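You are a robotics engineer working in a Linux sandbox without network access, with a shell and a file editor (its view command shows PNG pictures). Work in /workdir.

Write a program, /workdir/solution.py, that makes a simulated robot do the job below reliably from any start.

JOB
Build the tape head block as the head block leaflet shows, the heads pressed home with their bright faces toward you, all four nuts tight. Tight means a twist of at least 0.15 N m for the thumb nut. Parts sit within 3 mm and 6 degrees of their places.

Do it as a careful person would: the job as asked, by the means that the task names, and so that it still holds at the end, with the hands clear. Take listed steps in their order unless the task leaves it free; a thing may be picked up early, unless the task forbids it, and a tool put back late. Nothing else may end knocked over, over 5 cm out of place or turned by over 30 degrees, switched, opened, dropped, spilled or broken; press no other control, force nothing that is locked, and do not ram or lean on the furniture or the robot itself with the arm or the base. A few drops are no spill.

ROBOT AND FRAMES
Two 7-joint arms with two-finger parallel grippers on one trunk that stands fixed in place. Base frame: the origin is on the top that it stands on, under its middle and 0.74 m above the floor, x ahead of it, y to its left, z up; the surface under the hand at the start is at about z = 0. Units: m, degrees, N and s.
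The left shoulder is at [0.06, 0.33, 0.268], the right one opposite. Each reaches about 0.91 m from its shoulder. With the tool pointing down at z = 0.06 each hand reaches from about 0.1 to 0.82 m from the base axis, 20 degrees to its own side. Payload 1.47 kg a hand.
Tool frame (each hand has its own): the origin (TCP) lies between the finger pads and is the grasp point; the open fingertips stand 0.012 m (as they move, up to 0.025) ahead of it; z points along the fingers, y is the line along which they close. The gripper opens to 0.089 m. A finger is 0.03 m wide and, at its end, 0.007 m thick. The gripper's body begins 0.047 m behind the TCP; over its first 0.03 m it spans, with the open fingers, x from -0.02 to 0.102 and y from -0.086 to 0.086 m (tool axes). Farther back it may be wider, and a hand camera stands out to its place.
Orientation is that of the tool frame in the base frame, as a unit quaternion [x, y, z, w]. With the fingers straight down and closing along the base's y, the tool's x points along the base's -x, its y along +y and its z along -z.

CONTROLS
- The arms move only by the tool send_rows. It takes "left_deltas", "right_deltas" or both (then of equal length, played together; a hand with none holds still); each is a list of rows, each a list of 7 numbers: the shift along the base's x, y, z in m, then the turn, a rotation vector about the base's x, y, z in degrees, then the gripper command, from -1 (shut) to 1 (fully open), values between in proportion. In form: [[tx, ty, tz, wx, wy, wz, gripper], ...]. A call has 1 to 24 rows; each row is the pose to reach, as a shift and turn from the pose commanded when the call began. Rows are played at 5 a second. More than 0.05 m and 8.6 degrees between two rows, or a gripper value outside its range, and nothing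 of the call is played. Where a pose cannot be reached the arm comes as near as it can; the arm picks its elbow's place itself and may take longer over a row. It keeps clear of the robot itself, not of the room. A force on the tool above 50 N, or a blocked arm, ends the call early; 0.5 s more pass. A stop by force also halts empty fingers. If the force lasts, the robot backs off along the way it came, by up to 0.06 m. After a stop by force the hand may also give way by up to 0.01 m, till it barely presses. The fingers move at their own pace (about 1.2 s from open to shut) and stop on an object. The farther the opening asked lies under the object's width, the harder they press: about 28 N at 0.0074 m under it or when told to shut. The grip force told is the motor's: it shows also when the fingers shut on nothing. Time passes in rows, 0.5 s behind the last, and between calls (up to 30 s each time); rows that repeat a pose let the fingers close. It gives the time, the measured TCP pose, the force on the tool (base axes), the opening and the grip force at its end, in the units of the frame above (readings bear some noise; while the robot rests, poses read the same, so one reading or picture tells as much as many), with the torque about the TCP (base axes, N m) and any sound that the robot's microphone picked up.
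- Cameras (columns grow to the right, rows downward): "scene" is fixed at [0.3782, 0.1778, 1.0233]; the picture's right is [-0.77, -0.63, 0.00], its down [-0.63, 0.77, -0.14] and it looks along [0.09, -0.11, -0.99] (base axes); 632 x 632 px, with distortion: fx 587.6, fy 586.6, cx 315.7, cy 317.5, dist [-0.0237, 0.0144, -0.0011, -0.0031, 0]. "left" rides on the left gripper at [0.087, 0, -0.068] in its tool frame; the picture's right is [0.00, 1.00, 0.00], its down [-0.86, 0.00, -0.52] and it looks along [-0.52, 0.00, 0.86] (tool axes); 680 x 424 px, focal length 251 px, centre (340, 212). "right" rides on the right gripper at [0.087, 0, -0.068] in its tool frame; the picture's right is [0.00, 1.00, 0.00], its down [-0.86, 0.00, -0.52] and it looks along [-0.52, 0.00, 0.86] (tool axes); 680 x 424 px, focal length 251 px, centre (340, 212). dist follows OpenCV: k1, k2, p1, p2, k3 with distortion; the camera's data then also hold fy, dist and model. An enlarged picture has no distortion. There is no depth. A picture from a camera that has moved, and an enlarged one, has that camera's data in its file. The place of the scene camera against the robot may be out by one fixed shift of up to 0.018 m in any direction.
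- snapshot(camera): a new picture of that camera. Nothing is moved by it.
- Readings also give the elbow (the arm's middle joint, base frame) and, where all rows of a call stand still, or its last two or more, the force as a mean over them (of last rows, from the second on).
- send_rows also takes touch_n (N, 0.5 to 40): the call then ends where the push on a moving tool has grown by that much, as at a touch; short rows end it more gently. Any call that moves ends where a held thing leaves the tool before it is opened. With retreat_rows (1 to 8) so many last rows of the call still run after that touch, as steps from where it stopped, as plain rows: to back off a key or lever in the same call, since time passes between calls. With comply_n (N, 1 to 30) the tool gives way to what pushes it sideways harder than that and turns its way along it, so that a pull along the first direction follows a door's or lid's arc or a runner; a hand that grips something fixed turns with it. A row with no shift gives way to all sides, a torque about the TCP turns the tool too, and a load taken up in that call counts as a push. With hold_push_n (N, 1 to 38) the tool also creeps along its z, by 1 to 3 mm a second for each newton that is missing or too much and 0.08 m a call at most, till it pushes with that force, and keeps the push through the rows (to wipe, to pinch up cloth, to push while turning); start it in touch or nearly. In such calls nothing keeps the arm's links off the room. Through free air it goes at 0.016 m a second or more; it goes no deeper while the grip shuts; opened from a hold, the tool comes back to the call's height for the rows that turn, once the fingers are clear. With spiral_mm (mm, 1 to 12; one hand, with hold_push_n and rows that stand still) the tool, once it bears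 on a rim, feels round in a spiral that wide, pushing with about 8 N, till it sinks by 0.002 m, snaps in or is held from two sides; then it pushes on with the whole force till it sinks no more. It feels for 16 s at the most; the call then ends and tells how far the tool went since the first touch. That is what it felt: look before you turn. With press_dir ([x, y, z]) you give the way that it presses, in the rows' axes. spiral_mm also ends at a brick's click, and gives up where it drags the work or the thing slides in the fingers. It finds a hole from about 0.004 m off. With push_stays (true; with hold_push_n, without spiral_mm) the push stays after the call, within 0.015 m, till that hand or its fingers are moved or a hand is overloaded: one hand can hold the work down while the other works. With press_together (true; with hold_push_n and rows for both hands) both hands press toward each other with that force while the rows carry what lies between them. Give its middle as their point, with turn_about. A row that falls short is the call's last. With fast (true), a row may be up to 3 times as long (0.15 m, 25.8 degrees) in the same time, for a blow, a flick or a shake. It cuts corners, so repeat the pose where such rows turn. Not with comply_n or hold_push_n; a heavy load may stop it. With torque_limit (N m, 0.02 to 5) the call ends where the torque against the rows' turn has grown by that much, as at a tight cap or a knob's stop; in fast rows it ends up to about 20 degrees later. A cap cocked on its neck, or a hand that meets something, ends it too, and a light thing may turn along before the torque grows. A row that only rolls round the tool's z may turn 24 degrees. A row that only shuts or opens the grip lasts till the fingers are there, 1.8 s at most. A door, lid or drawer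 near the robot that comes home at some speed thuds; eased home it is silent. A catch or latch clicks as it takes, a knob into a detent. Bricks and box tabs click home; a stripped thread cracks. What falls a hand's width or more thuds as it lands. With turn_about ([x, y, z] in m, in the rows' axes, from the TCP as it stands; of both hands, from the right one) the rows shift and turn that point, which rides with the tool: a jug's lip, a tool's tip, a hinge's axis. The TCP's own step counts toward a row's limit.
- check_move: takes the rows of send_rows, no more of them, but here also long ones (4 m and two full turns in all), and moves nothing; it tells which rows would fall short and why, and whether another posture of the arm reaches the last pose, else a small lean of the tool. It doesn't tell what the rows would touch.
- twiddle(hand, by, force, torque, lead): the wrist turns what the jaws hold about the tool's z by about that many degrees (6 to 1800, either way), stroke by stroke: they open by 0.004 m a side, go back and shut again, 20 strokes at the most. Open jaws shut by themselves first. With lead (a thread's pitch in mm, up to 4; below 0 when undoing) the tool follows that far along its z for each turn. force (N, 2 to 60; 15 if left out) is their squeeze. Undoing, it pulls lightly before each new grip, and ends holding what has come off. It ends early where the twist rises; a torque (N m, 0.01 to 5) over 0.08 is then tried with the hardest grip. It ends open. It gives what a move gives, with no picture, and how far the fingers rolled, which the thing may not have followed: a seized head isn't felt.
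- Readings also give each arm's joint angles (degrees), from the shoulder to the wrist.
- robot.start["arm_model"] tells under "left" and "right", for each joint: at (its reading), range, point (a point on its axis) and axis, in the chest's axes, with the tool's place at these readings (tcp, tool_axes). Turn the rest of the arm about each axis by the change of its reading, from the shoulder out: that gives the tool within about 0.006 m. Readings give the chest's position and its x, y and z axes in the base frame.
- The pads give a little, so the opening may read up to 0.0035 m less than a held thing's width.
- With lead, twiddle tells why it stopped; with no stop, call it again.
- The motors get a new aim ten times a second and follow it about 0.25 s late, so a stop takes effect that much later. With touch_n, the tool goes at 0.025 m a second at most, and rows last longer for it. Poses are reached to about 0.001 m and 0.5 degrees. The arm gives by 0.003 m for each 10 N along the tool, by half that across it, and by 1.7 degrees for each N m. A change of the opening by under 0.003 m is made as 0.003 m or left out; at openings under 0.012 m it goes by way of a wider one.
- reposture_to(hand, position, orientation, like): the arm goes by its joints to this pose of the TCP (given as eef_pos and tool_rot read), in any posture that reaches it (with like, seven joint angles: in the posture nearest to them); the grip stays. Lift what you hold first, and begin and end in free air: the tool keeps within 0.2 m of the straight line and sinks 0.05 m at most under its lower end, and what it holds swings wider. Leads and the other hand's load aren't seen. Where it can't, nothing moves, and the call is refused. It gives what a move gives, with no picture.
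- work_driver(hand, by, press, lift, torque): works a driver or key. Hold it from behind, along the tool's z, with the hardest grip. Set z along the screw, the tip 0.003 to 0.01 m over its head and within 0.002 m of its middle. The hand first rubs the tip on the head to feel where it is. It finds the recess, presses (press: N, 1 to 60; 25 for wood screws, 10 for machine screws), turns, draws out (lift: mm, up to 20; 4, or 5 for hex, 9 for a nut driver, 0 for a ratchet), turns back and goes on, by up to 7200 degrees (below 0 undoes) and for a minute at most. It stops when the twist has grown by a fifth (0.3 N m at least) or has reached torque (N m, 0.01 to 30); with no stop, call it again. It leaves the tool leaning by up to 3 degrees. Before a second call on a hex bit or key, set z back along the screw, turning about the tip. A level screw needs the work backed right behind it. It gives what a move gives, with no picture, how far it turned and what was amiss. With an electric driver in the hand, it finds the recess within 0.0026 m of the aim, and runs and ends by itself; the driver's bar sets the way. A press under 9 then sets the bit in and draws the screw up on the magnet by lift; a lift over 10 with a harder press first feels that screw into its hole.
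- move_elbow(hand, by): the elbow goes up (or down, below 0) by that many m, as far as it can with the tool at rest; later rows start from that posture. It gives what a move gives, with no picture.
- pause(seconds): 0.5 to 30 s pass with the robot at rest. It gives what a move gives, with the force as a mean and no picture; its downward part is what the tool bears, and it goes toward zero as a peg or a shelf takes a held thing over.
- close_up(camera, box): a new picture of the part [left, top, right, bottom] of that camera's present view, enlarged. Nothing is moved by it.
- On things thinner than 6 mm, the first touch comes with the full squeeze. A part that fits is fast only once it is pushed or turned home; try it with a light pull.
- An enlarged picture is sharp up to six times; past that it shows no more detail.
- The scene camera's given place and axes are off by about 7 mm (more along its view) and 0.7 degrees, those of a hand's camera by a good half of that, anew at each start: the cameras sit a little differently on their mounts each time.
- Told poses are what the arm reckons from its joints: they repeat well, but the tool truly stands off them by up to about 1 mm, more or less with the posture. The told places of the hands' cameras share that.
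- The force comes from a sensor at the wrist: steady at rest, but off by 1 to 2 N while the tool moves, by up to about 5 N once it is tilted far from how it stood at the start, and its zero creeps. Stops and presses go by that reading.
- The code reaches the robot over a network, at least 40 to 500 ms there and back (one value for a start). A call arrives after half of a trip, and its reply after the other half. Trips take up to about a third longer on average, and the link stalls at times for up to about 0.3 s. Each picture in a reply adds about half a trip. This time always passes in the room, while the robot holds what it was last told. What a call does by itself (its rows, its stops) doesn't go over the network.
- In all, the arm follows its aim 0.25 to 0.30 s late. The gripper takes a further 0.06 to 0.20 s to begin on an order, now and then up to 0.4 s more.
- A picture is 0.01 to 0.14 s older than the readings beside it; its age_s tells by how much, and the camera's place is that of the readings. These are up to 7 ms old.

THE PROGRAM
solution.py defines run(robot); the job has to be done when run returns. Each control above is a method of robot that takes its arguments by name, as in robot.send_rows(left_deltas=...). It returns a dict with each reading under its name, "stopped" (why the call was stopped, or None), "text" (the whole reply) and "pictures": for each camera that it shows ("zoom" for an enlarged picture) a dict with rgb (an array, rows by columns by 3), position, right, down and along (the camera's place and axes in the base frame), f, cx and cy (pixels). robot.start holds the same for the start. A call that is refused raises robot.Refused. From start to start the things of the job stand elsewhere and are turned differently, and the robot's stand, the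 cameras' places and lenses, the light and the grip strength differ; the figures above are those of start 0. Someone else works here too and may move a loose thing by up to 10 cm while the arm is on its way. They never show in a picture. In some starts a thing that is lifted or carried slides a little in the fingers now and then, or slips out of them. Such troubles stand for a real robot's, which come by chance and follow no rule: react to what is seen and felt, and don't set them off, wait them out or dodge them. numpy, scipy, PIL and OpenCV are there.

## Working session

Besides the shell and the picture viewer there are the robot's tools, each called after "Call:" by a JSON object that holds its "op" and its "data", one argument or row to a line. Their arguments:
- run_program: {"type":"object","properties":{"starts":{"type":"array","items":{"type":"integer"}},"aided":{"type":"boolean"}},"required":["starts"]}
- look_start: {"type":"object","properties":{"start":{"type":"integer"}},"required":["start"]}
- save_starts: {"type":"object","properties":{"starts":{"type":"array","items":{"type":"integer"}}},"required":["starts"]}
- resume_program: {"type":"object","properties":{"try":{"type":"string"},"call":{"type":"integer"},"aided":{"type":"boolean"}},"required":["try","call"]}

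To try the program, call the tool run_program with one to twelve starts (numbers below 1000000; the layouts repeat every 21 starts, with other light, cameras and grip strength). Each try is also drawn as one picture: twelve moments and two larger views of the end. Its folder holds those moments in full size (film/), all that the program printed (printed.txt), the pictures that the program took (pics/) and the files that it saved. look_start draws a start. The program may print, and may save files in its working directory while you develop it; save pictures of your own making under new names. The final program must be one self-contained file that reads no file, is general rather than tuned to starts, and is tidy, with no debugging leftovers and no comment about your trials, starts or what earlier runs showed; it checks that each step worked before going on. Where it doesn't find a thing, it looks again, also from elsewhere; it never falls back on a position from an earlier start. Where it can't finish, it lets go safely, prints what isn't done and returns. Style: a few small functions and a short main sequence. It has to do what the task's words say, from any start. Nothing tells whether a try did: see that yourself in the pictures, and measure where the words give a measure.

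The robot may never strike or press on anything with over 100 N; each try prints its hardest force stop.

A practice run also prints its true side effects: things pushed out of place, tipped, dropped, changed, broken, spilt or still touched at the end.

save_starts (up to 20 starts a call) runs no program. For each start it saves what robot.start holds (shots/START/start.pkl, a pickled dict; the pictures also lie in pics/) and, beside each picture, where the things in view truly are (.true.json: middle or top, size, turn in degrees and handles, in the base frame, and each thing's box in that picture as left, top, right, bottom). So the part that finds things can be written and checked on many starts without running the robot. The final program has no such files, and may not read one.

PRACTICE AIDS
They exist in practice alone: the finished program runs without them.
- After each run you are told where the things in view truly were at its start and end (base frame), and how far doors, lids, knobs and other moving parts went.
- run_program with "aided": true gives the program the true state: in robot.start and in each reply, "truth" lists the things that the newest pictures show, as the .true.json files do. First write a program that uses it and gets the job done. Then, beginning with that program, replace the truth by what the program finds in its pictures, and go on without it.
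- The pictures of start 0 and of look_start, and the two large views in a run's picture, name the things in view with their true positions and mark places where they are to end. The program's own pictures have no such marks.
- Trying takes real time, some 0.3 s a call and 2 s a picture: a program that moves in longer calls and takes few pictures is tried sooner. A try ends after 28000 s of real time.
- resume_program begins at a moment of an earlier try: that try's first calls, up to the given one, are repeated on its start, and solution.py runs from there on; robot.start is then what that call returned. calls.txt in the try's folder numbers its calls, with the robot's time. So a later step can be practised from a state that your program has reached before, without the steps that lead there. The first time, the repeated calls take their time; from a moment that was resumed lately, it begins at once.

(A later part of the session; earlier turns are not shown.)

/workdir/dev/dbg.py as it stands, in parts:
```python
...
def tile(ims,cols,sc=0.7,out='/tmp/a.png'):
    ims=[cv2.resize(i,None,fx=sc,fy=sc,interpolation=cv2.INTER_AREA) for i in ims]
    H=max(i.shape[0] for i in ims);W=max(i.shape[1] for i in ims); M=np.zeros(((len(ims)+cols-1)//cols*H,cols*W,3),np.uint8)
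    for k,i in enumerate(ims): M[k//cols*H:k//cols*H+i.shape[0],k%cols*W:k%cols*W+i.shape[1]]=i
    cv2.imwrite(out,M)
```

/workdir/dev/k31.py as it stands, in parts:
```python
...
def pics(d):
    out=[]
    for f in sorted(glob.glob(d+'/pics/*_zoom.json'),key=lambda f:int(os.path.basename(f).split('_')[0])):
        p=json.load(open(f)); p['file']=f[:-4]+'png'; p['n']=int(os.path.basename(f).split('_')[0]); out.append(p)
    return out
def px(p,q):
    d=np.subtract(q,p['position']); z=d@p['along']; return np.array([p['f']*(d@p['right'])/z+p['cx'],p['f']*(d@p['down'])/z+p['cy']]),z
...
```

View /tmp/a.png

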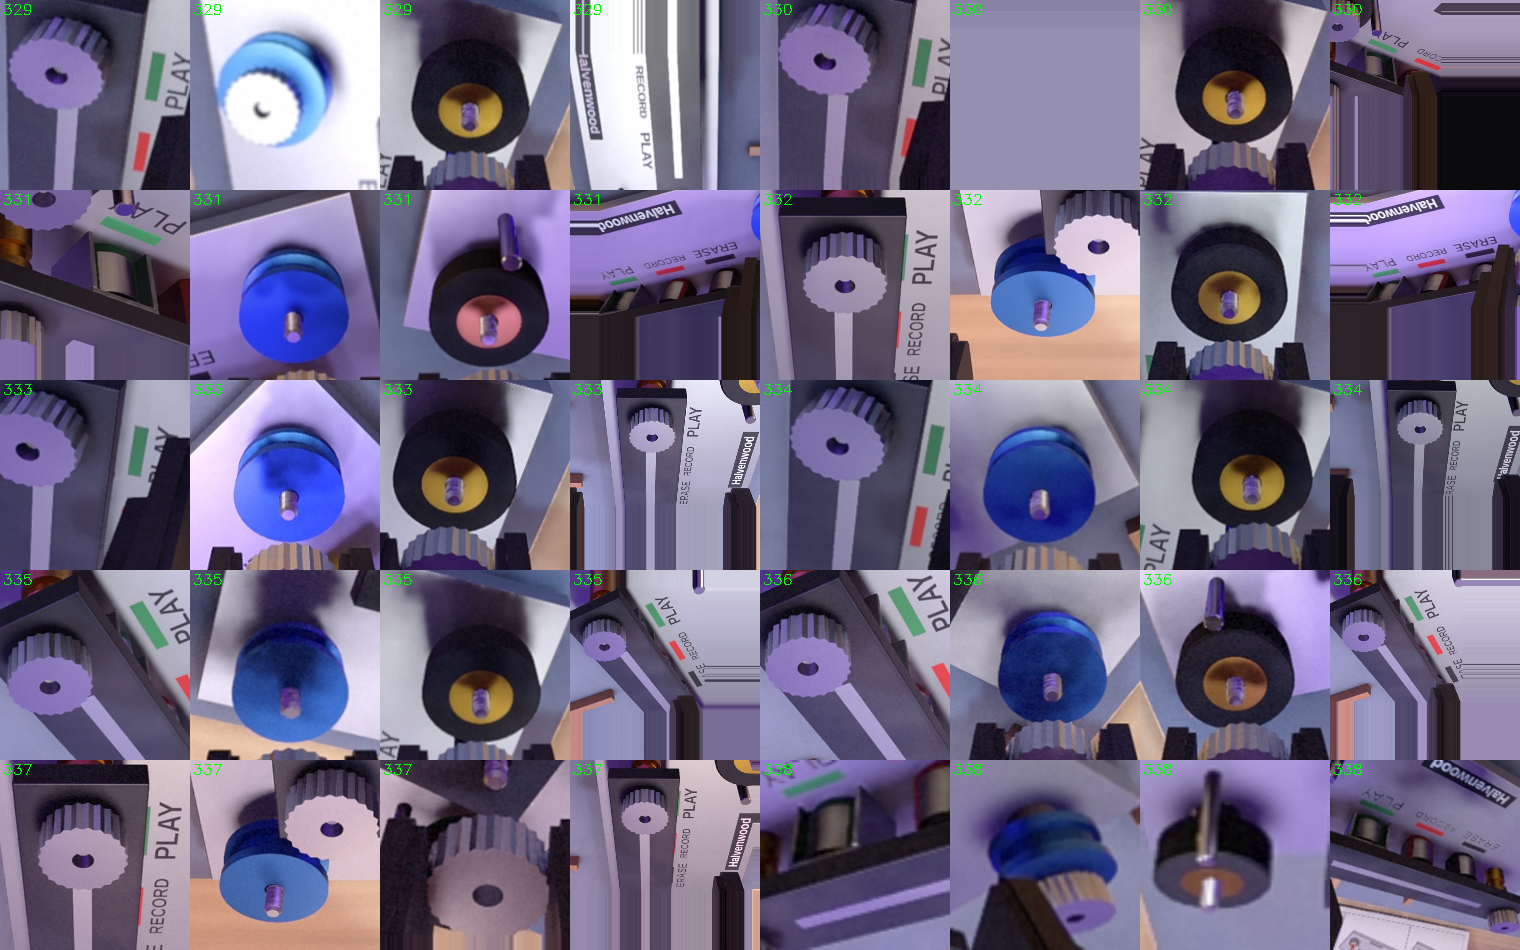

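View /workdir/runs/030_start338/film.png

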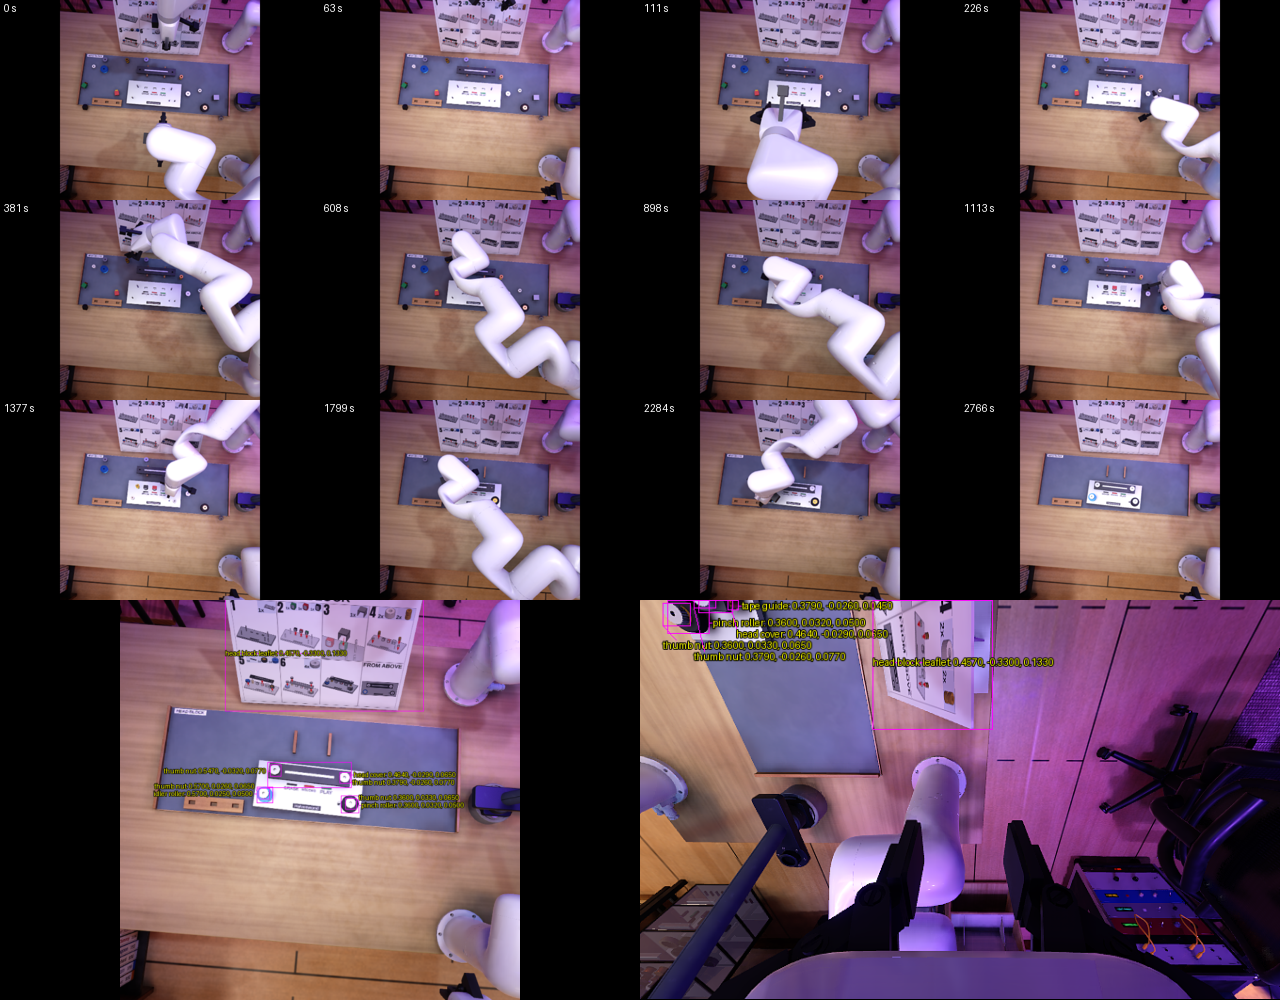

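```bash
cd /workdir/dev; ./py - <<'E'
from k31 import *
ims=[]
for s in range(329,339):
    P=pics(f'../runs/030_start{s}'); hit=[]
    for p in P:
        u,z=px(p,(0.421,-0.031,0.052))
        if p['f']>750 and z<0.26 and abs(u[0]-340)<45 and abs(u[1]-212)<45: hit.append(p)
    for p in hit[-3:]:
        im=cv2.imread(p['file']); c=cv2.resize(im[:,128:552],(220,220),interpolation=cv2.INTER_AREA); c=(255*(c/255.)**0.7).astype(np.uint8); cv2.putText(c,f"{s} {p['n']}",(2,14),0,0.5,(0,255,0)); ims.append(c)
tile(ims,6,1,'/tmp/a.png')
E
cd ../runs; cat 030_*/printed.txt | sed -E 's/row [0-9]+ \((left|right) hand\)//; s/(erase|record|play) head|thumb nut/X/' | sort | uniq -c | sort -rn; grep -l -E "left the tool|did not come up" 030_*/printed.txt | wc -l
```

```text
     10 The head block is built.
      7 Trying again: stopped in : the held thing left the tool.
      5 Trying again: the X is no longer where it was.
      5 Trying again: the X did not come up.
      1 Trying again: the jaws did not close on the X.
      1 Trying again: the fingers met something on their way to the X.
      1 Trying again: the X is not where it was set down.
      1 Trying again: the X is not home.
      1 Trying again: no X can be found.
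5
```

View /tmp/a.png

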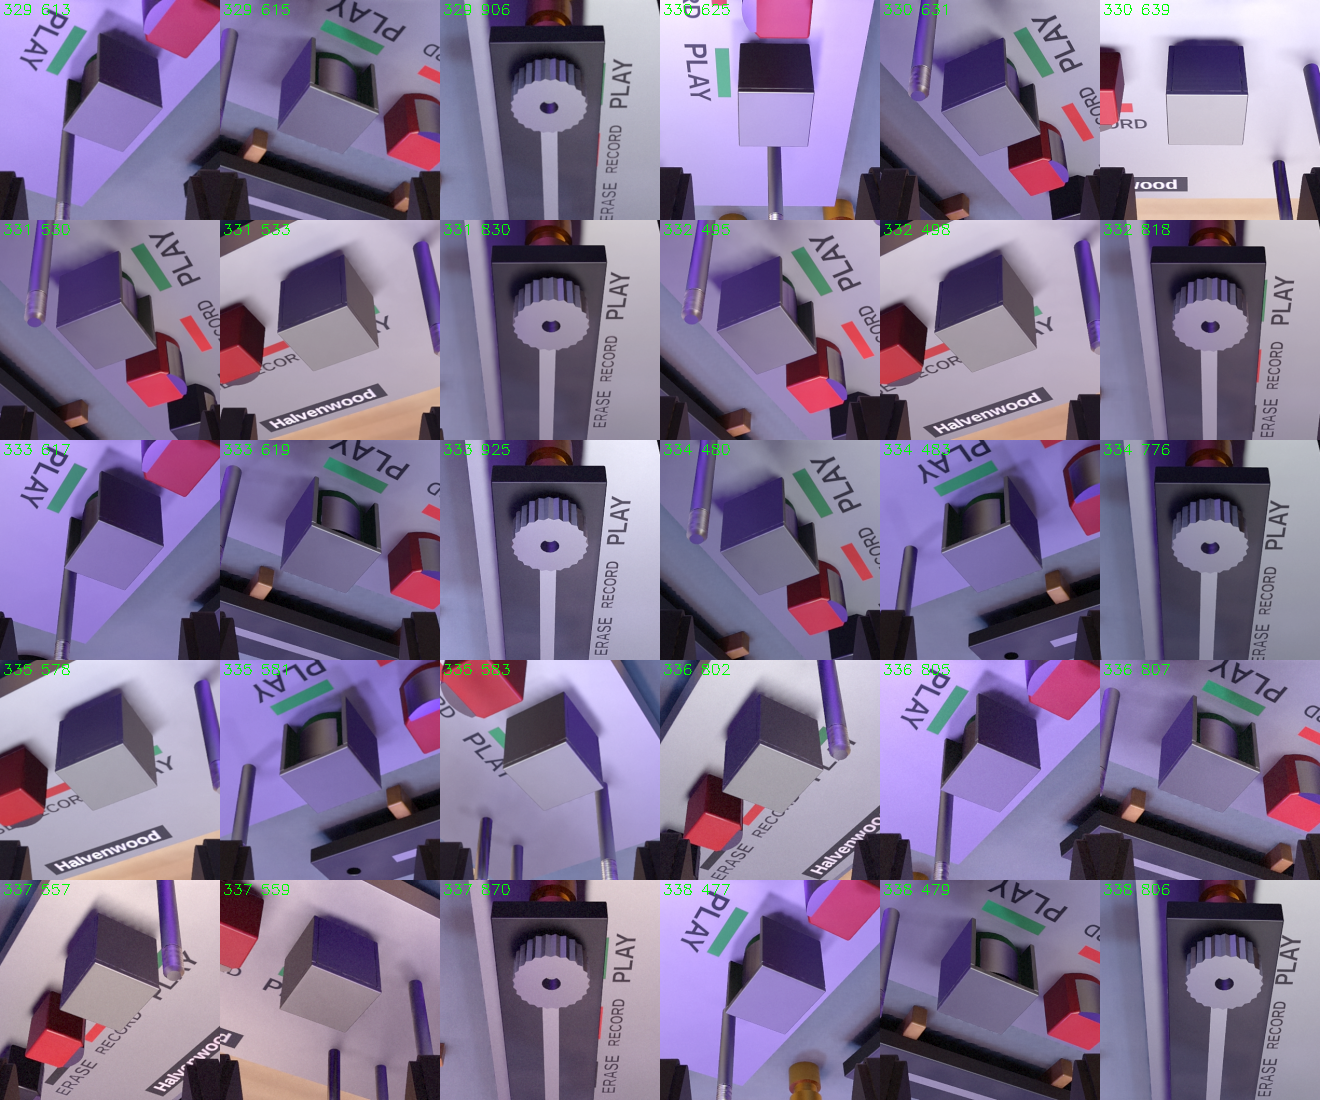

